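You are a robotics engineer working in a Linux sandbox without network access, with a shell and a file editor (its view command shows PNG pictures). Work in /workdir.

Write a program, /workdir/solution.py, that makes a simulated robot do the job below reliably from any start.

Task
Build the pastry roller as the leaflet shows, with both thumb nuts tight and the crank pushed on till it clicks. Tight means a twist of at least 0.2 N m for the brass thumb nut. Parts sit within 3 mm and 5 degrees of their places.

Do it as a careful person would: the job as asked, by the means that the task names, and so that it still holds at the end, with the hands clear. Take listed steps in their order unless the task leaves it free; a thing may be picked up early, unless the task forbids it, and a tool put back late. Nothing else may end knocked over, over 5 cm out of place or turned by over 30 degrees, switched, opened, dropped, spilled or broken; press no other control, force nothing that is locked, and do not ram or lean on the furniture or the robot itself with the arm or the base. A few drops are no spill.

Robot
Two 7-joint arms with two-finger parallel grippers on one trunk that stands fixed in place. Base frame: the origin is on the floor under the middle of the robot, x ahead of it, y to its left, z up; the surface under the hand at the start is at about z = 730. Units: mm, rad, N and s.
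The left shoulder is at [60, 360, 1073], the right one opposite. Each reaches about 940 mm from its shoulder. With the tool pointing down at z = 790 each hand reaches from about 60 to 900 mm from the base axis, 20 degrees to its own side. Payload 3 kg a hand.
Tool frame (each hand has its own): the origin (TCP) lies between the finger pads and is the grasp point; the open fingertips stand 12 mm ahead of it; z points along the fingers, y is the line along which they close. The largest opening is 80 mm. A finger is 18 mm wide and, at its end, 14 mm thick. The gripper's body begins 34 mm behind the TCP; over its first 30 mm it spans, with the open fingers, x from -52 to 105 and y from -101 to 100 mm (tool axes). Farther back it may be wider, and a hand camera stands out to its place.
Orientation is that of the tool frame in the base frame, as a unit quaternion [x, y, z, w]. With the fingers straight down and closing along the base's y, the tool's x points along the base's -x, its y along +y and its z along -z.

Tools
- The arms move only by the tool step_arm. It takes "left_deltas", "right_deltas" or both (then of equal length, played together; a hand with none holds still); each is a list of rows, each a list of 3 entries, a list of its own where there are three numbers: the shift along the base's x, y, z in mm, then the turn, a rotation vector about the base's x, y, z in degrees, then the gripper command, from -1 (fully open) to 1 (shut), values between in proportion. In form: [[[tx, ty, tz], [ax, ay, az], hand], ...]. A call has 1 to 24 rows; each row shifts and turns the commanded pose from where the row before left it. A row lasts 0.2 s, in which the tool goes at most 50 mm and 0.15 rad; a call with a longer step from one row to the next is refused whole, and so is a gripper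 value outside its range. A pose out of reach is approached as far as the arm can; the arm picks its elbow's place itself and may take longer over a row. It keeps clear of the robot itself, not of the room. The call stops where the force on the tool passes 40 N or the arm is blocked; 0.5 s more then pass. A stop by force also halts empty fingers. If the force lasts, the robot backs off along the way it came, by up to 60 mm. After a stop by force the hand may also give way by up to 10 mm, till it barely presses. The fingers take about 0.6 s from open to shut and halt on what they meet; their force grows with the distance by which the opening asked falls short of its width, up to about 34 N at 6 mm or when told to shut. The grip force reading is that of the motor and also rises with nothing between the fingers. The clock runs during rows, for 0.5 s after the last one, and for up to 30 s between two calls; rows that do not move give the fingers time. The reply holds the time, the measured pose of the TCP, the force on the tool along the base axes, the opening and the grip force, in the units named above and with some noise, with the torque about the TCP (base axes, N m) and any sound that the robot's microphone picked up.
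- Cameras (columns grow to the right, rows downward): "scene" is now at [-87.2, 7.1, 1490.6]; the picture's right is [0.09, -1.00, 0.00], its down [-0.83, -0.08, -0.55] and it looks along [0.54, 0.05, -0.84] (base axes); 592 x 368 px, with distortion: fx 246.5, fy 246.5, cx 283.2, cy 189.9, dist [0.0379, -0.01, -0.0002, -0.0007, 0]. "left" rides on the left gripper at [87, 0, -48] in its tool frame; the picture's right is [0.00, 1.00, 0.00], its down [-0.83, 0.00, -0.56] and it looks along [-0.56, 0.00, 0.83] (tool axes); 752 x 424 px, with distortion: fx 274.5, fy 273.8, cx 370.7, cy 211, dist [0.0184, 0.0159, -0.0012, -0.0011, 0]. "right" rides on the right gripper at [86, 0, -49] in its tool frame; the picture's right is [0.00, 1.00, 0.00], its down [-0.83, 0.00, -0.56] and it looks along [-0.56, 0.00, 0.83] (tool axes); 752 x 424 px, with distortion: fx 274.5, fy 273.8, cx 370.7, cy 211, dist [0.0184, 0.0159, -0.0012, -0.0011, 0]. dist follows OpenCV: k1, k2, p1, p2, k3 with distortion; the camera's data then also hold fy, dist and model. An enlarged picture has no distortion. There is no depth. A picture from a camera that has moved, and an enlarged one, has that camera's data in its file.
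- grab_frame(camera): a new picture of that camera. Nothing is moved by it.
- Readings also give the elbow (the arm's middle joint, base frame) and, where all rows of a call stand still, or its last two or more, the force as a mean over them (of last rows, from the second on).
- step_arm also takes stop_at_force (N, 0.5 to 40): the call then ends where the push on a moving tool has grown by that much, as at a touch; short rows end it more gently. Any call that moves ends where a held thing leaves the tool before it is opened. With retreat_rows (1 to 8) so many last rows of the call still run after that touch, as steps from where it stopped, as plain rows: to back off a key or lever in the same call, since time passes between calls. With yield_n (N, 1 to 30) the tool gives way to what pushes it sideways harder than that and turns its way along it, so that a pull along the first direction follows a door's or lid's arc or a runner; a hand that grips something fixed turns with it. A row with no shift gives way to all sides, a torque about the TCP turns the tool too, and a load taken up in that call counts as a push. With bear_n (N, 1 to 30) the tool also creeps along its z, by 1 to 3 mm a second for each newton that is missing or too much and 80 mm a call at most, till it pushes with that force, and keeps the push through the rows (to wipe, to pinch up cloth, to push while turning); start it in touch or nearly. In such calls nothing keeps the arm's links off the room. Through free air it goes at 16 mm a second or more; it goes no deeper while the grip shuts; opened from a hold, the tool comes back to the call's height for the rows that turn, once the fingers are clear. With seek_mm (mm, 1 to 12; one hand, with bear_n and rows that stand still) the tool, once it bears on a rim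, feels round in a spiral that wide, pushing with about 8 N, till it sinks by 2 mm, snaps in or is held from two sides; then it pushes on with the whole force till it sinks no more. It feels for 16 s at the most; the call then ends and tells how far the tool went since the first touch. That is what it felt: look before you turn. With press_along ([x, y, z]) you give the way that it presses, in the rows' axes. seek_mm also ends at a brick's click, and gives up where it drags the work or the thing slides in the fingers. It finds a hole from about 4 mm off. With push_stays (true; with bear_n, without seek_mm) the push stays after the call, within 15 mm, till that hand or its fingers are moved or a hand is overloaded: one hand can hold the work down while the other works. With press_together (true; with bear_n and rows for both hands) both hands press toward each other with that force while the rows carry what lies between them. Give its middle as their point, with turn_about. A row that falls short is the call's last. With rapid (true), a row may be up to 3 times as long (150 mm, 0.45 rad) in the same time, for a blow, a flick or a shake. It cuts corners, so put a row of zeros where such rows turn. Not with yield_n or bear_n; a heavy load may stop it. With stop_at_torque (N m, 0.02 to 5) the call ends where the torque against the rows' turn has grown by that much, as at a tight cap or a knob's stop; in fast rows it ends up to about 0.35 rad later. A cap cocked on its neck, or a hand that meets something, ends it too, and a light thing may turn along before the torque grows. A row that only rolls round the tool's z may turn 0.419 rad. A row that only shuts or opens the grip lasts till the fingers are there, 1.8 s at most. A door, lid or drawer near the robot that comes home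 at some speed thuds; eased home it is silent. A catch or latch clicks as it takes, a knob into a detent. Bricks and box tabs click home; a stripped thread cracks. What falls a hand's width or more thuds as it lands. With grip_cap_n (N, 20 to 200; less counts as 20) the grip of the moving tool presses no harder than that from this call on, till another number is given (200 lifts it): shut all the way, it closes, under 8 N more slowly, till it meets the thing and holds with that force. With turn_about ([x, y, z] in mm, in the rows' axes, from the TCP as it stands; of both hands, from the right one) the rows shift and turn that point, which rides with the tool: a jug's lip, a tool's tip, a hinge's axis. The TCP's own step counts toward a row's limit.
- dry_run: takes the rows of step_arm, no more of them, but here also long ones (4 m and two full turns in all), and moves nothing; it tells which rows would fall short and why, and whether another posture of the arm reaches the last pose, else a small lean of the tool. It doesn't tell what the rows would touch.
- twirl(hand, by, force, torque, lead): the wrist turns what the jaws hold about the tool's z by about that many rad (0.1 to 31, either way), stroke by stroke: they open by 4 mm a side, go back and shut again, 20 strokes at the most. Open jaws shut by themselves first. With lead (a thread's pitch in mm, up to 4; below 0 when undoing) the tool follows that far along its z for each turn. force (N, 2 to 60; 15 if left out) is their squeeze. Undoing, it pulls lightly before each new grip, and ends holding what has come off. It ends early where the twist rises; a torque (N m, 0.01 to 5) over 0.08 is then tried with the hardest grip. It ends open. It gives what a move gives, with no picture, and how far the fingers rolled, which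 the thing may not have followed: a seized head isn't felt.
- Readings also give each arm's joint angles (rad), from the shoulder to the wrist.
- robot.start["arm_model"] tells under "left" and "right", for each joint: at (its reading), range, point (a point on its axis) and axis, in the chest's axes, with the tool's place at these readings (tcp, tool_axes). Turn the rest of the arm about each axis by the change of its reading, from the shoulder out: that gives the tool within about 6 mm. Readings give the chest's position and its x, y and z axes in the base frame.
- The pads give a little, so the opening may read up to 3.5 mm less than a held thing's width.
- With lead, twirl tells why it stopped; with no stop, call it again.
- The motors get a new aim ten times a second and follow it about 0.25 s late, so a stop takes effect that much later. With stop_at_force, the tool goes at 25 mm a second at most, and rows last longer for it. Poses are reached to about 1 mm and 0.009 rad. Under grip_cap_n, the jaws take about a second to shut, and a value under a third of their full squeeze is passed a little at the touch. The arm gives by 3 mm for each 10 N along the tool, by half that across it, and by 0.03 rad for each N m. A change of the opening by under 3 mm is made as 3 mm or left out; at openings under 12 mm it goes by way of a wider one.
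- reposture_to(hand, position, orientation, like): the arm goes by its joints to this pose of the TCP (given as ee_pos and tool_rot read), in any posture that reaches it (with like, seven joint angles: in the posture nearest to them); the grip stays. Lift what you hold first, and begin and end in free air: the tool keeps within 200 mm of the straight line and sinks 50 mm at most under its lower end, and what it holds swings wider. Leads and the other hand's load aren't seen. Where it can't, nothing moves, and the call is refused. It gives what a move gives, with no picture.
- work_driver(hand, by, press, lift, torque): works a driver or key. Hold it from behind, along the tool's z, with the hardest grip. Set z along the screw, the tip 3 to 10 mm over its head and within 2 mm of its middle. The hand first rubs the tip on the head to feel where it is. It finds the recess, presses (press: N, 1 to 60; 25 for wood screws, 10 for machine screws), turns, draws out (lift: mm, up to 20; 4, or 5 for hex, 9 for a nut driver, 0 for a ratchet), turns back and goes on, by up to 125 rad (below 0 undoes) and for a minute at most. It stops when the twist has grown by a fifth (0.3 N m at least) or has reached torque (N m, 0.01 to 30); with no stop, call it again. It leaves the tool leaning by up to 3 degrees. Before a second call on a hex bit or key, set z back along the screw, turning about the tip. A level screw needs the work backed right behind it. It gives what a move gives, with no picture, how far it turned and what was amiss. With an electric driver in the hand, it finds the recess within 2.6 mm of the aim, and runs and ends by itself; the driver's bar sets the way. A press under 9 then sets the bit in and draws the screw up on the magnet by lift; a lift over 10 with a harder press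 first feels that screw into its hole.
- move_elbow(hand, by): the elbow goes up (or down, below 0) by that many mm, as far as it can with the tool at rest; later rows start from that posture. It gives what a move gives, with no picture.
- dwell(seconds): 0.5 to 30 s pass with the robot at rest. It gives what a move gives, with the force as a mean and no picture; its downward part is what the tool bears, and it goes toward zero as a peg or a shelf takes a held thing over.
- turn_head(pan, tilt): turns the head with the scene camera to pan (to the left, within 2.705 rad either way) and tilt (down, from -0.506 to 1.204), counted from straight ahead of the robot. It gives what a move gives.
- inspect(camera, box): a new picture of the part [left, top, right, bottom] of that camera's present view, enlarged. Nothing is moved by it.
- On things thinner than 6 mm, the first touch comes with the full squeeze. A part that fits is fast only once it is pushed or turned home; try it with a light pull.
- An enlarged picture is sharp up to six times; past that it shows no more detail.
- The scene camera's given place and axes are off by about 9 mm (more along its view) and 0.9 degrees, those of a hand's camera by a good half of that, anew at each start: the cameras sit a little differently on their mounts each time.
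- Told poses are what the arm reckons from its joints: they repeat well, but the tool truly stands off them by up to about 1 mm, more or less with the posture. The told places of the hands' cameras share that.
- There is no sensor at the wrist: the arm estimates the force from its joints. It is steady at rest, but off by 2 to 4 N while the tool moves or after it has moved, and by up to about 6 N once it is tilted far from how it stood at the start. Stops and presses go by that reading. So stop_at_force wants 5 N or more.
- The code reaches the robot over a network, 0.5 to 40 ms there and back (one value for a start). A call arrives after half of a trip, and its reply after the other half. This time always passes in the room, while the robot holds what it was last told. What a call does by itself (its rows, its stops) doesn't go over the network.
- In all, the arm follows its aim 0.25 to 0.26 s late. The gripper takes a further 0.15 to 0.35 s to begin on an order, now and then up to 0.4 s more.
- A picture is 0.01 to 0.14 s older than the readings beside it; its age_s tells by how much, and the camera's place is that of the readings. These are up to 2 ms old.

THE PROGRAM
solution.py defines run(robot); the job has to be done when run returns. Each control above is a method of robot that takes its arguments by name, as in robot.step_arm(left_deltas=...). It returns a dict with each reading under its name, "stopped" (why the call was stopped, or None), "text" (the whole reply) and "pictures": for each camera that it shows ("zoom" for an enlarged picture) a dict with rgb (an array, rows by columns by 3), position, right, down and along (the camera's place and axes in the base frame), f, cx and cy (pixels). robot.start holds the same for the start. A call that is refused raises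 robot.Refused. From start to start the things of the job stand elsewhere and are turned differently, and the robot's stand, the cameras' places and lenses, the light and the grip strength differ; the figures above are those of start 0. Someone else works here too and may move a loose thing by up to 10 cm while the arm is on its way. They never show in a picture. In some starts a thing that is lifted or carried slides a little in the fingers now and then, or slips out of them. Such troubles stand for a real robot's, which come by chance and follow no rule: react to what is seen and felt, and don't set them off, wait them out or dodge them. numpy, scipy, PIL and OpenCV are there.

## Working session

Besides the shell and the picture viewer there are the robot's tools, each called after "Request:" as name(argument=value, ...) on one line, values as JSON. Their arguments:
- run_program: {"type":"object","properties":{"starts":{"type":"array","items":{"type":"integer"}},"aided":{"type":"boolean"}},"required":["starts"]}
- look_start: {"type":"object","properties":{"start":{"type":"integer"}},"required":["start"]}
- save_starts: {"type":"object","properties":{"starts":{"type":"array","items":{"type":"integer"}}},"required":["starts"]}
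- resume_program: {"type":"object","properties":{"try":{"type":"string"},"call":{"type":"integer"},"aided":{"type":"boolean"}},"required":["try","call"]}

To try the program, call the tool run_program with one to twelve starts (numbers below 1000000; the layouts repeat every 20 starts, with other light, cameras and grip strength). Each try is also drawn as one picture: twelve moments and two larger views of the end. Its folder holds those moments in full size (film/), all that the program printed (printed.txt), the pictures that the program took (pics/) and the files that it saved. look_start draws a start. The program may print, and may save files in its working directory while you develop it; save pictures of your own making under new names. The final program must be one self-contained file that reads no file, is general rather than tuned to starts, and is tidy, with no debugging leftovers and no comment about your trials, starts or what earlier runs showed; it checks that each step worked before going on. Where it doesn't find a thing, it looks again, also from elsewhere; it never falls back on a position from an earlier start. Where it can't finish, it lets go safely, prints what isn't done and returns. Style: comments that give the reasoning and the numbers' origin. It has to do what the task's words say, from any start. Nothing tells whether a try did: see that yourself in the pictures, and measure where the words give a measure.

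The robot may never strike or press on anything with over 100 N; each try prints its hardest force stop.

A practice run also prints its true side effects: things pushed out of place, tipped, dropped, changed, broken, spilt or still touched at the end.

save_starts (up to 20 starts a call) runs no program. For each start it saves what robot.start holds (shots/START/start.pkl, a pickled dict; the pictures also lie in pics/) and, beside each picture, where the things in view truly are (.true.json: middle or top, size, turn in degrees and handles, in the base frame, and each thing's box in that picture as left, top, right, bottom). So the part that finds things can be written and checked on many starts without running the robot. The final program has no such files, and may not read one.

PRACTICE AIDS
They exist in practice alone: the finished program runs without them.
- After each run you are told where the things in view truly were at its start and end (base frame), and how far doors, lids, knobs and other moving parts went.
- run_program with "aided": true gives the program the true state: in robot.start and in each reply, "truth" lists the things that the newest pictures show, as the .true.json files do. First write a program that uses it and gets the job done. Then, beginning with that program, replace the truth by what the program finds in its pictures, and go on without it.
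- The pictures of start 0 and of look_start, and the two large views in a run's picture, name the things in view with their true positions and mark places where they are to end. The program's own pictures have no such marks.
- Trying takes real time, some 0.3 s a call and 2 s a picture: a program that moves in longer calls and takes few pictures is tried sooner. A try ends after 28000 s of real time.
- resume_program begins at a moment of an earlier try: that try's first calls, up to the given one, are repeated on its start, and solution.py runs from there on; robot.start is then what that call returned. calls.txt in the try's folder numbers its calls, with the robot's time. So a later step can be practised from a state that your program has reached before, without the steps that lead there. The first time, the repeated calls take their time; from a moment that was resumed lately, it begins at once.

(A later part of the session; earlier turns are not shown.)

```bash
cd /workdir; cat src/10_geometry.py src/20_things.py
```

```text
import contextlib
import functools
import itertools
import math

import cv2
import numpy as np
from scipy.spatial.transform import Rotation

# ---------------------------------------------------------------- frames

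X, Y, Z = np.eye(3)


def unit(v):
    return v / np.linalg.norm(v, axis=-1, keepdims=True)


def spin(rotvec):
    return cv2.Rodrigues(np.asarray(rotvec, float))[0]


def turn(axis, degrees):
    return spin(np.asarray(axis) * math.radians(degrees))


def rotvec(R):
    return Rotation.from_matrix(R).as_rotvec()


def angle(a, b):
    """Degrees between two directions."""
    return math.degrees(math.atan2(np.linalg.norm(np.cross(a, b)), np.dot(a, b)))


def frame(p=(0, 0, 0), R=np.eye(3)):
    T = np.eye(4)
    T[:3, :3], T[:3, 3] = R, p
    return T


def inverse(T):
    return np.linalg.inv(T)


def carry(T, points):
    """Points moved by a pose; a stack of poses gives a stack of results."""
    shift = T[:3, 3] if T.ndim == 2 else T[:, None, :3, 3]
    return np.asarray(points, float) @ np.swapaxes(T[..., :3, :3], -1, -2) + shift


def shifted(T, by):
    """A pose moved without turning; stacks of poses or of shifts give a stack."""
    by = np.asarray(by, float)
    out = T + np.zeros(by.shape[:-1] + (4, 4))
    out[..., :3, 3] += by
    return out


def backed(tools, by):
    """Tools drawn back along their fingers."""
    return shifted(tools, -by * tools[..., :3, 2])


def lean_of(tools):
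    """Degrees by which tools point away from straight down."""
    return np.degrees(np.arccos(np.clip(-tools[..., 2, 2], -1, 1)))


def downward(yaw, lean=0.0):
    """A tool that points down; a lean above 0 raises the side with the camera."""
    return turn(Z, yaw) @ turn(Y, lean) @ np.diag([-1.0, 1.0, -1.0])


def heading(v):
    return math.degrees(math.atan2(v[1], v[0]))


def span(a, b, step):
    """Evenly spaced values from a to b, both ends included, at most a step apart."""
    return np.linspace(a, b, max(2, math.ceil(np.linalg.norm(np.subtract(b, a)) / step) + 1))


# ---------------------------------------------------------------- solids


class Box:
    def __init__(self, x, y, z):
        self.low, self.high = np.array([x, y, z], float).T

    def distance(self, p):
        d = np.abs(p - (self.low + self.high) / 2) - (self.high - self.low) / 2
        return np.linalg.norm(np.maximum(d, 0), axis=-1) + np.minimum(d.max(-1), 0)

    def hides(self, p, ray):
        """Whether the solid lies between each point p and p + ray."""
        ray = np.where(np.abs(ray) < 1e-9, 1e-9, ray)
        a, b = (self.low + 0.1 - p) / ray, (self.high - 0.1 - p) / ray
        return np.maximum(np.minimum(a, b).max(1), 0) < np.minimum(np.maximum(a, b).min(1), 1)

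    def corners(self):
        return np.array(list(itertools.product(*zip(self.low, self.high))))

    def edges(self, step):
        return [line(a, b, step) for a, b in itertools.combinations(self.corners(), 2) if np.count_nonzero(a - b) == 1]

    def skin(self, step):
        grid = np.array(list(itertools.product(*(span(a, b, step) for a, b in zip(self.low, self.high)))))
        return grid[self.distance(grid) > -1e-6]


class Cylinder:
    """Runs along coordinate axis number k, through the point at, from ends[0] to ends[1]."""

    def __init__(self, k, at, radius, ends):
        self.k, self.radius, self.ends = k, radius, sorted(ends)
        self.axis = np.eye(3)[k]
        self.at = np.array(at, float) * (1 - self.axis)

    def distance(self, p):
        d = np.stack([np.linalg.norm((p - self.at) * (1 - self.axis), axis=-1) - self.radius,
                      np.maximum(self.ends[0] - p[..., self.k], p[..., self.k] - self.ends[1])], -1)
        return np.linalg.norm(np.maximum(d, 0), axis=-1) + np.minimum(d.max(-1), 0)

    def hides(self, p, ray):
        o, d = (p - self.at) * (1 - self.axis), ray * (1 - self.axis)
        a, b = (d * d).sum(1) + 1e-9, (o * d).sum(1)
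        root = np.sqrt(np.maximum(b * b - a * ((o * o).sum(1) - (self.radius - 0.1) ** 2), 0))
        along = np.where(np.abs(ray[:, self.k]) < 1e-9, 1e-9, ray[:, self.k])
        s, t = (self.ends[0] + 0.1 - p[:, self.k]) / along, (self.ends[1] - 0.1 - p[:, self.k]) / along
        enter = np.maximum(np.maximum((-b - root) / a, np.minimum(s, t)), 0)
        return enter < np.minimum(np.minimum((root - b) / a, np.maximum(s, t)), 1)

    def rim(self, where, step, radius=None):
        return circle(self.at + where * self.axis, self.k, radius or self.radius, step)

    def edges(self, step):
        return [self.rim(end, step) for end in self.ends]

    def outline(self, eye, step):
        """The two lines along which the eye sees the round side end."""
        out = (eye - self.at) * (1 - self.axis)
        cos = self.radius / max(np.linalg.norm(out), self.radius + 1e-6)
        out = unit(out + 1e-9 * (1 - self.axis))
        feet = [self.at + self.radius * (cos * out + s * math.sqrt(1 - cos ** 2) * np.cross(self.axis, out)) for s in (-1, 1)]
        return [line(f + self.ends[0] * self.axis, f + self.ends[1] * self.axis, step) for f in feet]

    def skin(self, step):
        return np.vstack([self.rim(where, step)[:, :3] for where in span(*self.ends, step)])


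def line(a, b, step):
    """Rows of point and tangent along a straight edge."""
    a, b = np.array(a, float), np.array(b, float)
    n = max(1, round(np.linalg.norm(b - a) / step))
    return np.hstack([a + np.outer((np.arange(n) + 0.5) / n, b - a), np.tile(unit(b - a), (n, 1))])


def circle(centre, k, radius, step):
    u, v = np.eye(3)[(k + 1) % 3], np.eye(3)[(k + 2) % 3]
    t = np.linspace(0, 2 * np.pi, 4 * max(3, round(np.pi * radius / step / 2)), endpoint=False)[:, None]
    return np.hstack([centre + radius * (np.cos(t) * u + np.sin(t) * v), np.cos(t) * v - np.sin(t) * u])


class Shape:
    """Solids less cuts, with the edges that a camera sees of them; marks are further edges."""

    def __init__(self, solids, cuts=(), marks=(), step=2.0):
        self.solids, self.cuts, self.step = list(solids), list(cuts), step
        sharp = np.vstack([e for s in self.solids + self.cuts for e in s.edges(step)])
        self.sharp = np.vstack([sharp[np.abs(self.distance(sharp[:, :3])) < 0.05], *marks])
        self.skin = np.vstack([s.skin(max(5.0, 1.5 * step)) for s in self.solids])
        self.radius = np.linalg.norm(self.skin, axis=1).max()

    def distance(self, p):
        d = np.min([s.distance(p) for s in self.solids], 0)
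        return np.max([d] + [-c.distance(p) for c in self.cuts], 0)

    def hides(self, p, eye):
        return np.any([s.hides(p, eye - p) for s in self.solids], 0)

    def seen_from(self, eye):
        round_sides = [e for s in self.solids if isinstance(s, Cylinder) for e in s.outline(eye, self.step)]
        edges = np.vstack([self.sharp, *round_sides])
        return edges[~self.hides(edges[:, :3], eye)]


def hidden_by(solids, points, eye):
    """Which points these shapes, each with its pose, hide from the eye."""
    out = np.zeros(len(points), bool)
    for shape, T in solids:
        back = inverse(T)
        out |= shape.hides(carry(back, points), carry(back, eye))
    return out


class Assembly:
    """Shapes with their poses, seen as one. Those after the first have some play, so fewer of their points count."""

    def __init__(self, solids):
        self.solids = solids

    def seen_from(self, eye):
        seen = [(shape.seen_from(carry(inverse(T), eye))[::3 if k else 1], T) for k, (shape, T) in enumerate(self.solids)]
        edges = np.vstack([np.hstack([carry(T, e[:, :3]), e[:, 3:] @ T[:3, :3].T]) for e, T in seen])
        return edges[~hidden_by(self.solids, edges[:, :3], eye)]


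# ---------------------------------------------------------------- the hand and the parts
# All sizes are in mm, measured on the things themselves unless the robot's data give them.

TABLE, BOARD_TOP = 730.0, 738.0


def hand_solids(opening):
    """The gripper in its tool frame, with the fingers this far apart."""
    fingers = [Box((-half, half), sorted(side * (opening / 2 + np.array(y))), z) for side in (-1, 1)
               for half, y, z in ((9, (0, 14.5), (-6, 12)), (9, (6, 17.5), (-10, -6)), (10, (8, 21), (-15, -10)), (11, (9, 26), (-35, -15)))]
    return fingers + [Box((-19, 19), (-101, 101), (-55, -35)),      # the body's narrow front
                      Box((-32, 32), (-104, 104), (-130, -55)),     # its back, with the cable
                      Box((-53, -19), (-16, 16), (-88, -50)),       # a box on the side without the camera
                      Box((-88, -32), (-30, 30), (-160, -105)),     # the last link's handle, over that box
                      Box((32, 76), (-5, 5), (-102, -72)),          # the camera's boom
                      Box((72, 109), (-12.5, 12.5), (-89, -54))]    # the camera


def hand_probes(opening, load=None):
    """The hand's outermost points, and those of its load: a shape and its pose in the tool's frame."""
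    return np.vstack([s.corners() for s in hand_solids(opening)] + ([carry(load[1], load[0].skin[::3])] if load else []))


class Grasp:
    """The tool's pose in a part's frame, the part's width there, and how little the grasp is liked."""

    def __init__(self, pose, width, cost):
        self.pose, self.width, self.cost = pose, width, cost


def pinches(closing, width, centres, cost, turns, first=-Z):
    """Grasps that close along one line and come from directions turned about it, the camera on either side."""
    grasps = []
    for centre, degrees, side in itertools.product(np.array(centres, float), turns, (1, -1)):
        y, z = side * closing, turn(closing, degrees) @ first
        grasps.append(Grasp(frame(centre, np.column_stack([np.cross(y, z), y, z])), width, cost))
    return grasps


def all_round(closing, width, centres, cost, first=-Z):
    """Such grasps from every side, each with its grasp point in the half that the hand comes to first."""
    return [g for g in pinches(closing, width, centres, cost, range(0, 360, 10), first)
            if g.pose[:3, 3] @ g.pose[:3, 2] < 1]


class Kind:
    """A sort of thing.

    rests: the ways it can lie, as (its axis that then points up, its origin's height, the yaw
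    after which it looks the same), the way it stands in the roller first.
    twins: the turns that leave it unchanged.
    patch: the point in it where its colour is.
    axis: the one about which it may be turned at will once it is built in.
    clear: the share of its edges that a close picture shows at the least; round and shiny parts show fewer.
    """

    def __init__(self, name, colour, shape, rests, twins=(np.eye(3),), grasps=(), count=1, patch=(0, 0, 0), axis=None, clear=0.55):
        self.name, self.colour, self.shape, self.count = name, colour, shape, count
        self.patch, self.axis, self.clear = patch, axis, clear
        self.twins = np.array([frame(R=R) for R in twins])
        self.rests = [(frame(height * Z, Rotation.align_vectors([Z], [up])[0].as_matrix()), period)
                      for up, height, period in rests]
        self.grasps = [g for g in grasps if self.fits_in_hand(g)]

    def fits_in_hand(self, grasp):
        skin = carry(inverse(grasp.pose), self.shape.skin)
        return min(s.distance(skin).min() for s in hand_solids(grasp.width + 8)) > 0.5


def block(name, colour, height, notches):
    """An 18 x 58 bearing block with two holes for the rods; notches lists the faces (1: top) that have one."""
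    h = height / 2
    cuts = [Cylinder(2, (0, y, 0), 4.7, (-h, h)) for y in (-20, 20)]
    cuts += [Cylinder(0, (0, 0, face * h), 6.5, (-9, 9)) for face in notches]
    marks = [line((-9, y, face * h), (9, y, face * h), 1) for face in notches for y in (-6.5, 6.5)]
    twins = [np.eye(3), turn(Z, 180)]
    rests = [(Z, h, 180), (X, 9, 360), (Y, 29, 360), (-Z, h, 180)]
    if len(notches) == 2:
        twins += [turn(X, 180), turn(Y, 180)]
        rests = [(Z, h, 180), (X, 9, 180), (Y, 29, 180)]
    # A grasp point 4 mm inside gives 16 mm of pad; one 1 mm outside keeps a leaning finger off the table.
    levels = (4 - h, h - 4)
    grasps = (all_round(X, 18, [(0, 0, z) for z in levels], 0)
              + all_round(X, 18, [(0, y, z) for y in (-16, 16) for z in levels] + [(0, -25, 0), (0, 25, 0)], 2)
              + all_round(Y, 58, [(0, 0, z) for z in levels], 1)
              + all_round(Y, 58, [(x, 0, z) for x in (-10, 10) for z in (0, *levels)], 2)
              + all_round(Z, height, [(x, y, 0) for x in (-10, 10) for y in (-14, 14)], 3, X))
    return Kind(name, colour, Shape([Box((-9, 9), (-29, 29), (-h, h))], cuts, marks, 1.0), rests, twins, grasps, 2)


def roller(name, colour, shaft):
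    """A roller along y; the steel one has a longer shaft toward -y, which takes the crank."""
    solids = [Cylinder(1, (0, 0, 0), 20, (-58, 58)), Cylinder(1, (0, 0, 0), 6, (60, 82.5)),
              Cylinder(1, (0, 0, 0), 6, (-87 if shaft else -82.5, -60))]
    solids += [Cylinder(1, (0, 0, 0), 5, (-103.5, -87))] * shaft
    chamfers = [circle((0, y, 0), 1, 18, 1.5) for y in (-60, 60)]
    grasps = pinches(X, 40, [(0, 0, 2)], 0, range(-30, 31, 10))
    twins = [np.eye(3)] + [turn(Z, 180)] * (not shaft)
    rests = [(Z, 20, 360 if shaft else 180)]
    return Kind(name, colour, Shape(solids, marks=chamfers, step=1.5), rests, twins, grasps, axis=Y, clear=0.4 if shaft else 0.48)


def top_plate():
    holes = [Cylinder(2, (x, y, 0), 4.7, (0, 5.5)) for x in (-20, 20) for y in (-70, 70)]
    shape = Shape([Box((-29, 29), (-81, 81), (0, 5.5)), Box((-6.5, 6.5), (-25.5, 25.5), (5.5, 24))], holes, step=1.5)
    grasps = pinches(X, 13, [(0, 0, 20), (0, 0, 23)], 0, range(-40, 41, 10))
    return Kind("top plate", "red", shape, [(Z, 0, 180)], [np.eye(3), turn(Z, 180)], grasps, clear=0.5)


def thumb_nut():
    body, collar = Cylinder(2, (0, 0, 0), 12.9, (-4, 10)), Cylinder(2, (0, 0, 0), 7, (-10, -4))
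    shape = Shape([body, collar], marks=[body.rim(10, 1, 4.5), collar.rim(-10, 1, 4.5)], step=1.0)
    twins = [turn(Z, a) for a in range(0, 360, 15)]
    middle = all_round(Y, 25.5, [(0, 0, 8.5)], 0) + pinches(Y, 25.5, [(0, 0, 12)], 1, range(-30, 31, 10))
    aside = all_round(Y, 25.5, [(x, 0, z) for x in (-6, 6) for z in (3, 8.5)] + [(0, 0, -8)], 1)
    aside += [g for g in all_round(Z, 20, [(-6, 0, 0), (6, 0, 0)], 2, X) if abs(g.pose[0, 2]) > 0.9]
    grasps = [Grasp(frame(R=R) @ g.pose, g.width, g.cost) for g in middle for R in twins[:12]]
    grasps += [Grasp(frame(R=R) @ g.pose, g.width, g.cost) for g in aside for R in twins[:12:2]]
    return Kind("thumb nut", "brass", shape, [(Z, 10, 1), (X, 12.9, 360), (-Z, 10, 1)], twins, grasps, 2, axis=Z)


def crank():
    """Its origin is the mouth of the bore, which opens toward +y."""
    hub = Cylinder(1, (0, 0, 0), 11, (-25, 0))
    solids = [hub, Box((8, 58.5), (-25, -18), (-6.7, 6.7)), Cylinder(1, (53.5, 0, 0), 11, (-62.6, -29))]
    shape = Shape(solids, marks=[hub.rim(0, 1, 7.5), circle((53.5, -66, 0), 1, 8, 1)], step=1.0)
    grasps = []
    for up in (1, -1):
        # Only a finger flat behind the arm bears the push onto the shaft; leaning, its tip reaches close to the hub.
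        grasps += [g for g in pinches(Y, 7, [(28.5, -21.5, 6.3 * up)], 0, [30 * up], -up * Z) if g.pose[0, 0] * up > 0]
        grasps += pinches(X, 22, [(0, -7.5, 6.5 * up)], 1, range(-20, 21, 10), -up * Z)
        grasps += pinches(Y, 7, [(27, -21.5, 7 * up)], 1, range(-20, 21, 10), -up * Z)
        grasps += pinches(X, 22, [(53.5, -42, 7 * up)], 2, range(-40, 41, 10), -up * Z)
    return Kind("crank", "dark", shape, [(Z, 11, 360), (-Z, 11, 360)], grasps=grasps, patch=(53.5, -46, 0), axis=Y, clear=0.43)


# Heights over the base's underside. The long rods, near left and far right, are the threaded ones.
BASE_TOP, SHORT_ROD, LONG_ROD = 16.0, 123.0, 137.0


def base():
    """Its white label lies on the side -x."""
    rods = [Cylinder(2, (x, y, 0), 3.9, (BASE_TOP, (LONG_ROD if x * y < 0 else SHORT_ROD) - 2.3))
            for x in (-20, 20) for y in (-70, 70)]
    marks = [rod.rim(rod.ends[1] + 2.3, 0.7, 2.7) for rod in rods]
    marks += [line((-42.6, -50, BASE_TOP), (-42.6, 50, BASE_TOP), 2)]
    marks += [line((-42.6, y, BASE_TOP), (-56, y, BASE_TOP), 2) for y in (-50, 50)]
    # The plate's edges are rounded, so its outline is that of a slightly lower box.
    return Kind("base", "red", Shape([Box((-58, 58), (-94.3, 94.3), (3, 14.5)), *rods], marks=marks), [(Z, 0, 360)])


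SEAT = block("bronze seat block", "gold", 28, [1])
SPACER = block("white spacer block", "light", 41.5, [1, -1])
COVER = block("black cover block", "dark", 26, [-1])
WOOD, STEEL = roller("wooden roller", "gold", False), roller("steel roller", "light", True)
PLATE, NUT, CRANK, BASE = top_plate(), thumb_nut(), crank(), base()
PARTS = [WOOD, STEEL, PLATE, CRANK, SEAT, SPACER, COVER, NUT]

# The board's origin is the middle of its top. The leaflet is an A3 sheet that leans back on a stand;
# its origin is the middle of its lower edge, about level with the board's top.
BOARD = Shape([Box((-170, 170), (-400, 400), (TABLE - BOARD_TOP, 0))], step=8.0)
LEAFLET, LEAFLET_LEAN = Shape([Box((0, 0.5), (-210, 210), (0, 297))], step=6.0), turn(Y, 30)
```

```bash
cd /workdir; cat src/30_fit.py src/40_find.py
```

```text
# ---------------------------------------------------------------- pictures and edge fitting


EDGE = 0.6      # a step in square-root brightness that is half believed: some 13 grey levels at mid grey


class View:
    """One undistorted picture, with the camera's pose as told and the mount that corrects it."""

    def __init__(self, picture, mount, blockers=()):
        self.rgb = picture["rgb"]
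        self.f, self.centre = picture["f"], np.array([picture["cx"], picture["cy"]])
        axes = np.column_stack([picture["right"], picture["down"], picture["along"]])
        self.told = frame(picture["position"], Rotation.from_matrix(axes).as_matrix())
        self.mount, self.blockers = mount, list(blockers)
        self.size = np.array(self.rgb.shape[1::-1])

    @property
    def pose(self):
        return self.told @ self.mount

    def project(self, points):
        p = carry(inverse(self.pose), points)
        return self.centre + self.f * p[..., :2] / np.maximum(p[..., 2:], 1.0)

    def inside(self, uv, margin=2):
        return np.all((uv > margin) & (uv < self.size - 1 - margin), -1)

    def on_plane(self, uv, z):
        pose = self.pose
        uv = np.asarray(uv, float)
        ray = np.concatenate([(uv - self.centre) / self.f, np.ones_like(uv[..., :1])], -1) @ pose[:3, :3].T
        return pose[:3, 3] + ray * (z - pose[2, 3]) / np.minimum(ray[..., 2:], -1e-3)

    def scale(self, point):
        """Pixels per mm at a point."""
        return self.f / max(carry(inverse(self.pose), point)[2], 1.0)

    def blurred(self, sigma):
        """Square-root brightness, which evens out the grain and shows the edges of dark parts, and the blur taken."""
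        sigma = blur_step(sigma)
        return blurred(self, sigma), sigma

    def edge_field(self, sigma):
        return edge_field(self, blur_step(sigma))

    def hidden(self, points, others=()):
        return hidden_by(self.blockers + list(others), points, self.pose[:3, 3])

    def edges_of(self, shape, T, others=()):
        """The shape's visible edge points, their pixels and the edge's normals in the picture."""
        edges = shape.seen_from(carry(inverse(T), self.pose[:3, 3]))
        points = carry(T, edges[:, :3])
        uv = self.project(points)
        along = self.project(points + 0.1 * edges[:, 3:] @ T[:3, :3].T) - uv
        keep = self.inside(uv) & (np.linalg.norm(along, axis=1) > 0.02 * self.scale(T[:3, 3]))
        keep[keep] = ~self.hidden(points[keep], others)
        return points[keep], uv[keep], unit(along[keep])[:, ::-1] * [1, -1]


def blur_step(sigma):
    """Blurs come in steps, so that they can be used again."""
    return 0.8 * 2 ** (max(0, round(2 * math.log2(max(sigma, 0.1) / 0.8))) / 2)


@functools.lru_cache(16)
def blurred(view, sigma):
    return cv2.GaussianBlur(np.sqrt(view.rgb.astype(np.float32) + 8), (0, 0), sigma)


@functools.lru_cache(8)
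def edge_field(view, sigma):
    """Per pixel, the doubled direction of the edge there; its length goes toward 1 for a clear edge."""
    gy, gx = np.multiply(np.gradient(blurred(view, sigma), axis=(0, 1)), 2.5 * sigma)
    field = np.dstack([(gx * gx - gy * gy).sum(2), 2 * (gx * gy).sum(2)])
    field /= (gx * gx + gy * gy).sum(2, keepdims=True) + EDGE ** 2
    field = cv2.GaussianBlur(field, (0, 0), sigma)
    field[[0, -1]] = field[:, [0, -1]] = 0
    return field


def sample(image, uv):
    uv = uv.astype(np.float32)
    return cv2.remap(image, uv[..., 0], uv[..., 1], cv2.INTER_LINEAR, borderMode=cv2.BORDER_REPLICATE)


class Match:
    """For each visible edge point of a shape, the picture's edge within reach mm of it."""

    def __init__(self, view, shape, T, reach, others=()):
        points, uv, self.normal = view.edges_of(shape, T, others)
        self.view, self.local = view, carry(inverse(T), points)
        self.reach = max(reach * view.scale(T[:3, 3]), 2.0)
        self.found, self.weight, self.miss = uv, np.zeros(len(uv)), np.zeros(len(uv))
        if not len(uv):
            return
        image, sigma = view.blurred(self.reach / 6)
        offsets = np.linspace(-1.25, 1.25, 31) * self.reach
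        across = uv[:, None] + offsets[None, :, None] * self.normal[:, None]
        along = 1.5 * sigma * self.normal[:, None, ::-1] * [1, -1]
        rows = [sample(image, across + k * along) for k in (-1, 0, 1)]
        # Slopes are scaled to the height of the step behind them; change along the edge counts against it.
        slope = np.linalg.norm(np.gradient(sum(rows) / 3, offsets, axis=1), axis=2) * 2.5 * sigma
        askew = np.linalg.norm(rows[2] - rows[0], axis=2) / 3 * 2.5
        slope = np.maximum(slope - 0.5 * askew, 0)
        peak = (slope[:, 1:-1] >= slope[:, :-2]) & (slope[:, 1:-1] > slope[:, 2:])
        strength = slope[:, 1:-1] ** 2 / (slope[:, 1:-1] ** 2 + EDGE ** 2)
        merit = peak * strength * slope[:, 1:-1] ** 0.3 * np.exp(-(offsets[1:-1] / self.reach) ** 2)
        i, k = np.arange(len(uv)), merit.argmax(1) + 1
        a, b, c = slope[i, k - 1], slope[i, k], slope[i, k + 1]
        self.miss = offsets[k] + (offsets[1] - offsets[0]) * np.clip((a - c) / (2 * (a - 2 * b + c) - 1e-9), -1, 1)
        self.found = uv + self.miss[:, None] * self.normal
        self.weight = (peak * strength)[i, k - 1]

    def support(self):
        """Per point, how well an edge of the picture lies right on it."""
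        return self.weight * np.exp(-(2 * self.miss / self.reach) ** 2)

    def equations(self, T):
        """Weighted misses in mm, and their change with the thing's pose and with the camera's mount."""
        pose, f = self.view.pose, self.view.f
        points = carry(T, self.local)
        p = carry(inverse(pose), points)
        miss = ((self.found - self.view.centre - f * p[:, :2] / p[:, 2:]) * self.normal).sum(1)
        weight = np.sqrt(self.weight) / (1 + (3 * miss / self.reach) ** 2)
        g = np.column_stack([self.normal, -(self.normal * p[:, :2]).sum(1) / p[:, 2]]) * weight[:, None]
        world = g @ pose[:3, :3].T
        return (weight * miss * p[:, 2] / f, np.hstack([world, np.cross(points - T[:3, 3], world)]),
                -np.hstack([g, np.cross(p, g)]))


def nudged(T, step):
    return frame(T[:3, 3] + step[:3], spin(step[3:6]) @ T[:3, :3])


def gap_between(T, other):
    return np.r_[other[:3, 3] - T[:3, 3], rotvec(other[:3, :3] @ T[:3, :3].T)]


def fit(shape, T, views, reaches, trust, others=(), axes=np.eye(3)):
    """Pull a pose onto the pictures' edges. trust is how far, in mm and degrees about the given
    axes, the first pose may be off. Returns the pose and the share of its edges that are there."""
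    first = T
    # Neighbouring edge points err together, so each counts as if it were 1 mm off.
    hold = np.diag(1 / (np.array(trust) * np.repeat([1, np.pi / 180], 3))) @ np.kron(np.eye(2), axes.T)
    for reach in reaches:
        matches = [Match(view, shape, T, reach, others) for view in views]
        for _ in range(4):
            parts = [m.equations(T) for m in matches]
            J = np.vstack([p[1] for p in parts] + [hold])
            miss = np.concatenate([p[0] for p in parts] + [hold @ gap_between(T, first)])
            T = nudged(T, np.linalg.solve(J.T @ J, J.T @ miss))
    return T, support(shape, T, views, others)


def support(shape, T, views, others=(), reach=1.5):
    """The share of the edges that are there. Those of the worst direction count for half,
    as a long straight edge or a ribbed surface answers for one direction of any shape."""
    found, wanted = 0.0, 15.0
    for match in (Match(view, shape, T, reach, others) for view in views):
        n, there = match.normal, match.support()
        worst = np.linalg.eigvals(np.linalg.solve(n.T @ n + 2 * np.eye(2), (n.T * there) @ n)).real.min()
        found += (there.sum() + worst * len(n)) / 2
        wanted += len(n)
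    return found / wanted


def explained(shape, T, edges, views, others):
    """How many edge points a pose accounts for beyond the quarter that chance gives."""
    return (edges - 0.25) * sum(len(view.edges_of(shape, T, others)[0]) for view in views)


def search(shape, poses, radius, tolerance, views, others=()):
    """Slide each pose about on its level; return the shifted poses and how well each one's edges then fit."""
    steps = span(-radius, radius, 1.4 * tolerance)
    shifts = np.array([(x, y, 0) for x in steps for y in steps if math.hypot(x, y) <= 1.1 * radius])
    scores, counts = np.zeros((len(poses), len(shifts))), np.full(len(poses), 10.0)
    for view, (k, T) in itertools.product(views, enumerate(poses)):
        points, _, normal = view.edges_of(shape, T, others)
        if len(points):
            some = np.linspace(0, len(points) - 1, min(len(points), 90)).astype(int)
            nx, ny = normal[some].T
            field = view.edge_field(tolerance * view.scale(T[:3, 3]) / 2)
            found = sample(field, view.project(points[some] + shifts[:, None]))
            scores[k] += found[..., 0] @ (nx * nx - ny * ny) + found[..., 1] @ (2 * nx * ny)
            counts[k] += len(some)
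    return shifted(np.array(poses), shifts[scores.argmax(1)]), scores.max(1) / counts


def calibrate(shape, T, views):
    """Find a camera's mount, which its views share, along with the pose of a thing that stands on the board.

    The mount may be off by some 15 mm, too much to tell edges apart, so each view is first fitted alone.
    """
    mount = views[0].mount
    poses = [fit(shape, search(shape, [T], 25, 4, [view])[0][0], [view], (12, 8, 8, 5, 3), (20, 20, 20, 1, 1, 1))[0] for view in views]
    for reach in (8, 8, 5, 3, 2, 2, 1.5, 1, 1):
        matches = [Match(view, shape, pose, reach) for view, pose in zip(views, poses)]
        for _ in range(6):
            miss, by_pose, by_mount = (np.concatenate(p) for p in zip(*(m.equations(T) for m in matches)))
            # From above, a higher thing and a lower camera look much alike, so the thing's height is held.
            J = np.vstack([np.hstack([by_pose, by_mount]), 30 * np.eye(12)[2]])
            step = np.linalg.solve(J.T @ J + 1e-3 * np.eye(12), J.T @ np.r_[miss, 30 * (BOARD_TOP - T[2, 3])])
            T = nudged(T, step[:6])
            mount[:] = mount @ frame(step[6:9], spin(step[9:]))
        poses = [T] * len(views)
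    return T, np.quantile([support(shape, T, [view]) for view in views], 0.2)

# ---------------------------------------------------------------- finding things

FLAT = (50, 50, 0.7, 0.3, 0.3, 30)      # how far a pose may give, in mm and degrees, when it rests on a level
FREE = (20, 20, 10, 20, 20, 30)         # and when it may lean or hang anywhere
SEEN, SURE = 0.28, 0.45                 # shares of its edges with which a thing counts as there, and as beyond doubt


def plan_view(views, masks, points):
    """For each point, the share of the views that see it in which their mask is set there."""
    hits, seen = np.zeros(len(points)), np.zeros(len(points))
    for view, mask in zip(views, masks):
        uv = view.project(points)
        sees = view.inside(uv)
        sees[sees] = ~view.hidden(points[sees])
        u, v = uv[sees].round().astype(int).T
        hits[sees] += mask[v, u]
        seen += sees
    return hits / np.maximum(seen, 1)


def grid(xs, ys, z):
    return np.stack(np.broadcast_arrays(xs[:, None], ys[None], z), -1)


def largest_patch(views, masks, z):
    """The smallest rectangle round the largest patch of a mask on a level: its pose, y along its length, and sides."""
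    cells = grid(np.arange(150, 1000, 4.0), np.arange(-700, 700, 4.0), z)
    share = plan_view(views, masks, cells.reshape(-1, 3)).reshape(cells.shape[:2])
    patches = cv2.morphologyEx((share > 0.4).astype(np.uint8), cv2.MORPH_OPEN, np.ones((3, 3), np.uint8))
    count, labels, stats, _ = cv2.connectedComponentsWithStats(patches)
    if count < 2:
        return np.eye(4), np.zeros(2)
    centre, sides, yaw = cv2.minAreaRect(cells[labels == 1 + stats[1:, 4].argmax(), :2].astype(np.float32))
    yaw = (yaw + 90 * (sides[0] > sides[1]) + 90) % 180 - 90
    return frame((*centre, z), turn(Z, yaw)), np.sort(sides)


def colours(view):
    """Masks for the things' colours; light and dark are told against the board."""
    r, g, b = cv2.split(view.blurred(1)[0] ** 2)
    green = g > 1.12 * np.maximum(r, b)
    # Glare turns the red paint pink, but leaves its green and blue alike, unlike those of brass and wood.
    red = (r > 1.25 * g) & (g - b < 0.35 * (r - g))
    gold = (b < 0.72 * g) & ~green & ~red
    plain, grey = ~(green | red | gold), r + g + b
    grey /= np.median(grey[green] if green.mean() > 0.05 else grey)
    # Seen from straight above, a brass face mirrors the lamp and is all but white.
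    return dict(green=green, red=red, gold=gold, brass=gold | (plain & (grey > 1.35)),
                light=plain & (grey > 0.8), dark=plain & (grey < 0.8))


def could_be_part(view, world):
    """Pixels over the board, and those of the steel bench, itself light or dark, near edges of several directions."""
    scale = view.scale(view.on_plane(view.centre, BOARD_TOP))
    field = view.edge_field(0.8 * scale)
    field = cv2.resize(np.dstack([field, np.linalg.norm(field, axis=2)]), None, fx=0.25, fy=0.25, interpolation=cv2.INTER_AREA)
    field = cv2.GaussianBlur(field, (0, 0), 2 * scale)
    busy = cv2.resize(field[..., 2] - np.hypot(field[..., 0], field[..., 1]), tuple(view.size)) > 0.07
    points = view.on_plane(grid(*map(np.arange, view.size), 0)[..., :2].swapaxes(0, 1), BOARD_TOP)
    return (world.inside_board(points) > 2) | (busy & (world.inside_bench(points) > 0))


def find_board(views):
    T, sides = largest_patch(views, [colours(view)["green"] for view in views], BOARD_TOP)
    if np.abs(sides - (340, 800)).max() > 70:
        raise Trouble("the board wasn't found")
    return fit(BOARD, T, views, (20, 12, 8, 5), FLAT)[0]


def find_leaflet(views, board):
    """It stands behind the board and faces the robot."""
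    poses = [board @ frame((245, y, 0), turn(Z, yaw) @ LEAFLET_LEAN) for y in range(-240, 241, 80) for yaw in range(-18, 19, 3)]
    poses, scores = search(LEAFLET, poses, 65, 6, views)
    if scores.max() < 0.3:
        raise Trouble("the leaflet wasn't found")
    return fit(LEAFLET, poses[scores.argmax()], views, (12, 8, 5), (50, 50, 2, 0.5, 0.5, 30))[0]


def find_base(views):
    """It is the largest red thing; its label faces the robot."""
    centre = largest_patch(views, [colours(view)["red"] for view in views], BOARD_TOP + BASE_TOP)[0][:2, 3]
    poses = [frame((*centre, BOARD_TOP), turn(Z, yaw)) for yaw in range(-90, 91, 6)]
    poses, scores = search(BASE.shape, poses, 60, 6, views)
    if scores.max() < 0.2:
        raise Trouble("the base wasn't found")
    return fit(BASE.shape, poses[scores.argmax()], views, (10, 6, 4), FLAT)[0]


def follow_base(views, world, load=()):
    """Fit the base anew, with what is built on it. If it isn't where it was, someone has moved it, by 100 mm at most."""
    whole = Assembly([(t.kind.shape, inverse(world.base.pose) @ t.pose) for t in world.things if t.built])
    others = [t.solid for t in world.loose()] + list(load)
    level = frame((*world.base.place[:2], BOARD_TOP), turn(Z, heading(world.base.pose[:3, 0])))
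    pose, edges = fit(whole, level, views, (5, 3, 2, 1.5), FLAT, others)
    if edges < SEEN:
        poses, scores = search(whole, [level @ frame(R=turn(Z, yaw)) for yaw in range(-45, 46, 5)], 110, 5, views, load)
        pose, edges = fit(whole, poses[scores.argmax()], views, (10, 6, 4, 3, 2, 1.5), FLAT, others)
    if edges < SEEN:
        raise Trouble("the base isn't seen where it was")
    world.move_base(pose)


def silhouette(view, solids, margin=0):
    """The pixels that the things cover."""
    mask = np.zeros(view.size[::-1], np.uint8)
    for shape, T in solids:
        for solid in shape.solids:
            points = carry(T, solid.skin(30 if isinstance(solid, Box) else 10))
            if carry(inverse(view.pose), points)[:, 2].min() > 10:
                hull = cv2.convexHull(view.project(points).round().astype(np.int32))
                cv2.fillConvexPoly(mask, hull, 1)
    return cv2.dilate(mask, np.ones((2 * margin + 1,) * 2, np.uint8)) > 0


def laid_flat(kind, T, world):
    """The nearest pose in which the thing rests on the level under it."""
    ways = [(T @ twin, rest) for twin in kind.twins for rest, _ in kind.rests]
    T, rest = max(ways, key=lambda way: way[0][2, :3] @ way[1][2, :3])
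    up = T[:3, :3] @ rest[2, :3]
    R = Rotation.align_vectors([Z], [up])[0].as_matrix() @ T[:3, :3]
    return frame((*T[:2, 3], world.level(T[:3, 3]) + rest[2, 3]), R)


def settle(kind, T, views, world, reach, without=None):
    """Fit a loose thing. It rests flat, or else leans, unless the pictures clearly show that it doesn't."""
    others = world.solids(without)
    free, edges = fit(kind.shape, T, views, (reach, reach, reach / 2, 1.5), FREE, others)
    flat, flat_edges = fit(kind.shape, laid_flat(kind, free, world), views, (3, 1.5, 1.5), FLAT, others)
    # Depth is what pictures tell worst, so a leaning thing is slid along the line of sight till it touches.
    skin = carry(free, kind.shape.skin)
    sight = np.mean([view.pose[:3, 3] for view in views], 0) - free[:3, 3]
    leaning = shifted(free, sight / sight[2] * (world.ground(skin, -2) - skin[:, 2]).max())
    leaning, leaning_edges = fit(kind.shape, leaning, views, (2, 1.5), (20, 20, 0.5, 5, 5, 30), others)
    propped = np.ptp(world.ground(skin)) > 0 or any(s.distance(carry(inverse(P), skin)).min() < 3 for s, P in others)
    pose, edges = max((flat, flat_edges), (leaning, leaning_edges - (0.04 if propped else 0.2)), (free, edges - 0.2), key=lambda f: f[1])
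    if kind in (WOOD, STEEL):       # a roller's turn about its axis means nothing
        pose = pose @ frame(R=turn(Y, math.degrees(math.atan2(pose[2, 0], pose[2, 2]))))
    # Nothing lies in the board, whatever the pictures say.
    skin = carry(pose, kind.shape.skin)
    return shifted(pose, max((world.ground(skin, -2) - skin[:, 2]).max(), 0) * Z), edges


def locate(kind, seed, radius, views, world, without=None):
    """The pose near a point that fits the pictures best, of all the ways in which the thing can lie."""
    tolerance, others, found = max(2, kind.shape.radius / 20), world.solids(without), []
    rests = [(shifted(rest, world.level(seed) * Z), period) for rest, period in kind.rests]
    if abs(world.inside_board(seed)) < min(kind.shape.radius, 35):
        # A 58 mm block that has tipped over the board's 8 mm edge leans by 9 to 18 degrees.
        rests += [(shifted(frame(R=turn(X, 14)) @ rest, BOARD_TOP * Z), 360) for rest, _ in kind.rests[:2]]
    for rest, period in rests:
        about = frame(-carry(rest, kind.patch) * [1, 1, 0]) @ rest
        poses = [frame((*seed[:2], 0), turn(Z, yaw)) @ about for yaw in np.arange(0, period, 7.5)]
        poses, scores = search(kind.shape, poses, radius, tolerance, views, others)
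        # Most parts look much the same after a half turn, so that is tried as well.
        found += [(scores[k], poses[k]) for k in [scores.argmax()] + [(scores.argmax() + 24) % 48] * (period == 360)]
    found.sort(key=lambda f: -f[0])
    fits = [settle(kind, T, views, world, 2.5 * tolerance, without) for score, T in found[:7] if score > 0.5 * found[0][0]]
    # The pose that accounts for most edges wins, such as that with the notch where it is seen.
    merit = lambda fitted: explained(kind.shape, *fitted, views, others)
    pose, edges = max(fits, key=merit, default=(np.eye(4), 0))
    if 0.2 < edges < kind.clear:
        # A shadow or a highlight that runs beside an edge may have caught the fit.
        fits += [settle(kind, shifted(pose, 4 * way), views, world, 3, without) for way in (X, -X, Y, -Y)]
    return max(fits, key=merit, default=(pose, edges))


def best_views(views, point):
    """Up to three views that have the point well inside them; all of one hand, as the arms disagree by some 2 mm."""
    seeing = [v for v in views if v.inside(v.project(point), 12) and not v.hidden(point[None])[0]]
    seeing.sort(key=lambda v: np.abs(2 * v.project(point) / v.size - 1).max())
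    return [v for v in seeing if v.mount is seeing[0].mount][:3]


def find_parts(views, world, wanted):
    """Add the wanted number of each kind to the world, as far as the pictures show them."""
    cells = carry(world.board, grid(np.arange(-204, 300, 4.0), np.arange(-548, 549, 4.0), 14.0))
    masks, room = [colours(view) for view in views], [could_be_part(view, world) for view in views]
    doubtful = []
    for kind in PARTS:
        known = [silhouette(view, world.solids() + view.blockers + [(LEAFLET, world.leaflet)], 5) for view in views]
        share = plan_view(views, [m[kind.colour] & r & ~k for m, r, k in zip(masks, room, known)], cells.reshape(-1, 3))
        share = cv2.GaussianBlur(share.reshape(cells.shape[:2]), (0, 0), min(kind.shape.radius, 60) / 12)
        found = []
        while wanted[kind] and len(found) < 8 and sum(f[1] > SURE for f in found) < wanted[kind] and share.max() > 0.1:
            seed = cells[np.unravel_index(share.argmax(), share.shape)]
            share[np.linalg.norm(cells - seed, axis=2) < min(kind.shape.radius, 40)] = 0
            near = best_views(views, seed)
            if near:
                T, edges = locate(kind, seed, min(0.6 * kind.shape.radius + 4, 30), near, world)
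                inside = [(silhouette(v, [(kind.shape, T)]), masks[views.index(v)][kind.colour]) for v in near]
                tint = sum((a & b).sum() for a, b in inside) / (sum(a.sum() for a, _ in inside) + 1)
                if tint > 0.3 and world.inside_bench(T[:3, 3]) > 0 and all(np.linalg.norm((T - f[0])[:3, 3]) > 12 for f in found):
                    found.append((T, edges))
                    if edges > SURE:
                        share[kind.shape.distance(carry(inverse(T), cells)) < 12] = 0
                else:
                    found.append((np.eye(4), 0))
        for T, edges in sorted(found, key=lambda f: -f[1]):
            if edges > SURE and len(world.loose(kind)) < wanted[kind]:
                world.things.append(Thing(kind, T))
            elif edges > SEEN:
                doubtful.append((edges, Thing(kind, T)))
    # A poor fit may be another part of the same colour, so these come last.
    for _, thing in sorted(doubtful, key=lambda d: -d[0]):
        if len(world.loose(thing.kind)) < wanted[thing.kind] and not world.overlaps(thing):
            world.things.append(thing)
```

```bash
cd /workdir; cat src/45_world.py src/50_arm.py
```

```text
# ---------------------------------------------------------------- what is known of the bench


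class Trouble(Exception):
    """A step didn't work out; it may be tried again."""


class Slip(Trouble):
    """A thing has left the fingers."""


class Thing:
    def __init__(self, kind, pose, built=False):
        self.kind, self.pose, self.built = kind, pose, built
        self.examined = False       # whether its pose comes from a close look

    @property
    def place(self):
        return self.pose[:3, 3]

    @property
    def skin(self):
        return carry(self.pose, self.kind.shape.skin)

    @property
    def solid(self):
        return self.kind.shape, self.pose


class World:
    """The board, the leaflet, the base and every part that lies about or is built in; not those in a hand."""

    def __init__(self):
        self.board = self.leaflet = self.base = None
        self.things = []
        self.taken_spots = []       # where something unseen was in the way of a thing being laid down
        self.doubts = []            # where a close look showed a thing only poorly
        self.clicked = False        # whether the crank's catch has been heard

    def loose(self, kind=None):
        return [t for t in self.things if not t.built and kind in (None, t.kind)]

    def solids(self, without=None):
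        return [t.solid for t in self.things if t is not without]

    def overlaps(self, thing):
        return any(min(shape.distance(carry(inverse(T), thing.skin)).min(),
                       thing.kind.shape.distance(carry(inverse(thing.pose) @ T, shape.skin)).min()) < -3.5 for shape, T in self.solids())

    def move_base(self, pose):
        """What is built in goes with it."""
        change = pose @ inverse(self.base.pose)
        for thing in self.things:
            if thing.built:
                thing.pose = change @ thing.pose

    def inside_board(self, points):
        """How far points are inside the board's edge, seen from above."""
        p = np.abs(carry(inverse(self.board), points))
        return np.minimum(170 - p[..., 0], 400 - p[..., 1])

    def inside_bench(self, points):
        """The same for the bench, 1150 mm wide with the board in its middle and 35 mm from its front."""
        p = carry(inverse(self.board), points)
        return np.minimum(p[..., 0] + 205, 575 - np.abs(p[..., 1]))

    def ground(self, points, margin=0.0):
        return np.where(self.inside_board(points) > -margin, BOARD_TOP, TABLE)

    def level(self, point):
        """The height of what a thing at this point rests on."""
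        on_base = self.base and np.all(np.abs(carry(inverse(self.base.pose), point)[:2]) < (58, 94))
        return BOARD_TOP + BASE_TOP if on_base else float(self.ground(point))

    def off_leaflet(self, points):
        """At most the distance to the leaflet and to the space behind it, where its stand is."""
        p = carry(inverse(self.leaflet), points)
        return np.maximum(np.maximum(-p[..., 0], points[..., 2] - carry(self.leaflet, 297 * Z)[2]), np.abs(p[..., 1]) - 210)

    def off_walls(self, points):
        """The bench stands in a corner, with one wall at its right and one behind it."""
        p = carry(inverse(self.board), points)
        return np.minimum(p[..., 1] + 575, 475 - p[..., 0])

    def off_room(self, points):
        """Distance to the fixed things; the leaflet and the walls, less well known, count 8 mm nearer."""
        standing = np.minimum(self.off_leaflet(points), self.off_walls(points)) - 8
        return np.minimum(points[..., 2] - self.ground(points, 4), standing)

    def gap(self, tools, opening, without=None, load=None):
        """For each tool pose, the least distance up to 25 mm between the hand or its load and anything but the one thing."""
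        solids, probes = hand_solids(opening), carry(tools, hand_probes(opening, load))
        gaps = np.minimum(self.off_room(probes).min(1), 25.0)
        low, high, back = probes.min(1) - 25, probes.max(1) + 25, inverse(tools)
        for shape, T in self.solids(without):
            skin = carry(T, shape.skin)
            for k in np.flatnonzero((gaps > 0) & (low < skin.max(0)).all(1) & (high > skin.min(0)).all(1)):
                near = carry(back[k], skin[((skin > low[k]) & (skin < high[k])).all(1)])
                if len(near):
                    gaps[k] = min(gaps[k], *(s.distance(near).min() for s in solids))
                    if load:
                        gaps[k] = min(gaps[k], load[0].distance(carry(inverse(load[1]), near)).min())
        return gaps

# ---------------------------------------------------------------- the arms' kinematics


class Arm:
    """Postures of one arm, worked out from the model that the robot tells.

    Of the many postures for a tool pose only one is used: that with joints 3 and 5 nearest to zero,
    which keeps the elbow upright and so away from the wall and the other arm.
    """

    STIFF = np.diag([0, 0, 1.0, 0, 1.0, 0, 0])
    # Balls around the links and their housings: foot, column, shoulder, upper arm, elbow, forearm (two),
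    # wrist (two, side by side), last link (two) and hand.
    RADII = np.array([90, 70, 115, 80, 105, 80, 85, 62, 62, 60, 60, 105.0])

    def __init__(self, model, chest):
        self.at = np.array(model["at"])
        self.low, self.high = np.array(model["range"]).T
        self.points = carry(chest, model["point"])
        self.axes = unit(np.array(model["axis"]) @ chest[:3, :3].T)
        self.tool = chest @ frame(model["tcp"], Rotation.from_matrix(np.transpose(model["tool_axes"])).as_matrix())
        self.shoulder = self.points[0]

    def forward(self, q):
        """For a stack of postures: the tool's poses, and a point and the direction of each joint's axis."""
        T, points, axes = np.tile(np.eye(4), (len(q), 1, 1)), [], []
        for point, axis, change in zip(self.points, self.axes, (q - self.at).T[..., None, None]):
            points.append(T[:, :3, :3] @ point + T[:, :3, 3])
            axes.append(T[:, :3, :3] @ axis)
            K = np.zeros((4, 4))
            K[:3] = np.column_stack([np.cross(np.eye(3), axis), np.cross(point, axis)])
            T = T @ (np.eye(4) + np.sin(change) * K + (1 - np.cos(change)) * (K @ K))
        return T @ self.tool, np.stack(points, 1), np.stack(axes, 1)

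    def solve(self, tools):
        """The posture for each tool pose, and how far in rad it stays from the joints' ends (below 0: none)."""
        out = tools[:, :3, 3] - 207 * tools[:, :3, 2] - self.shoulder       # the wrist is 207 mm behind the TCP
        q = np.tile([0, 0.2, 0, 2.1, 0, 0.84, 0], (len(tools), 1))
        q[:, 0] = np.arctan2(out[:, 1], out[:, 0]) * np.sign(self.axes[0, 2])
        now, _, axes = self.forward(q)
        x = tools[:, :3, 0]
        q[:, 6] = np.arctan2((np.cross(now[:, :3, 0], x) * axes[:, 6]).sum(1), (now[:, :3, 0] * x).sum(1))
        q, reached = self.approach(q, tools, self.STIFF)
        q[:, 6] = (q[:, 6] - self.low[6]) % (2 * np.pi) + self.low[6]
        return q, self.slack(q, reached)

    def follow(self, q, tools):
        """Where short straight moves take the joints: the robot then turns them as little as it can."""
        q, reached = self.approach(q, tools, np.zeros((7, 7)))
        return q, self.slack(q, reached)

    def slack(self, q, reached):
        return np.where(reached, np.minimum(q - self.low, self.high - q).min(1), -1.0)

    def approach(self, q, tools, stiff):
        for _ in range(30):
            now, points, axes = self.forward(q)
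            # Lengths count in units of 300 mm, about a link, so that they weigh like the angles.
            miss = np.hstack([(tools - now)[:, :3, 3] / 300, rotvec(tools[:, :3, :3] @ now[:, :3, :3].transpose(0, 2, 1))])
            J = np.concatenate([np.cross(axes, now[:, None, :3, 3] - points) / 300, axes], 2)
            step = np.linalg.solve(J @ J.transpose(0, 2, 1) + 1e-4 * (stiff + np.eye(7)),
                                   J @ miss[..., None] - 1e-4 * (q @ stiff)[..., None])[..., 0]
            q = q + step / np.maximum(1, np.abs(step).max(1, keepdims=True) / 0.25)
            if np.abs(step).max() < 1e-3:
                break
        return q, np.abs(miss).max(1) < 2e-3

    def balls(self, q):
        tools, points, axes = self.forward(q)
        shoulder, elbow, wrist = (points[:, k] for k in (0, 3, 5))
        tip, along = tools[:, :3, 3], tools[:, :3, 2]
        return np.stack([shoulder - 270 * Z, shoulder - 140 * Z, shoulder, (shoulder + elbow) / 2, elbow,
                         (2 * elbow + wrist) / 3, (elbow + 2 * wrist) / 3, wrist - 70 * axes[:, 5], wrist + 70 * axes[:, 5],
                         tip - 245 * along, tip - 155 * along, tip - 70 * along], 1)
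```

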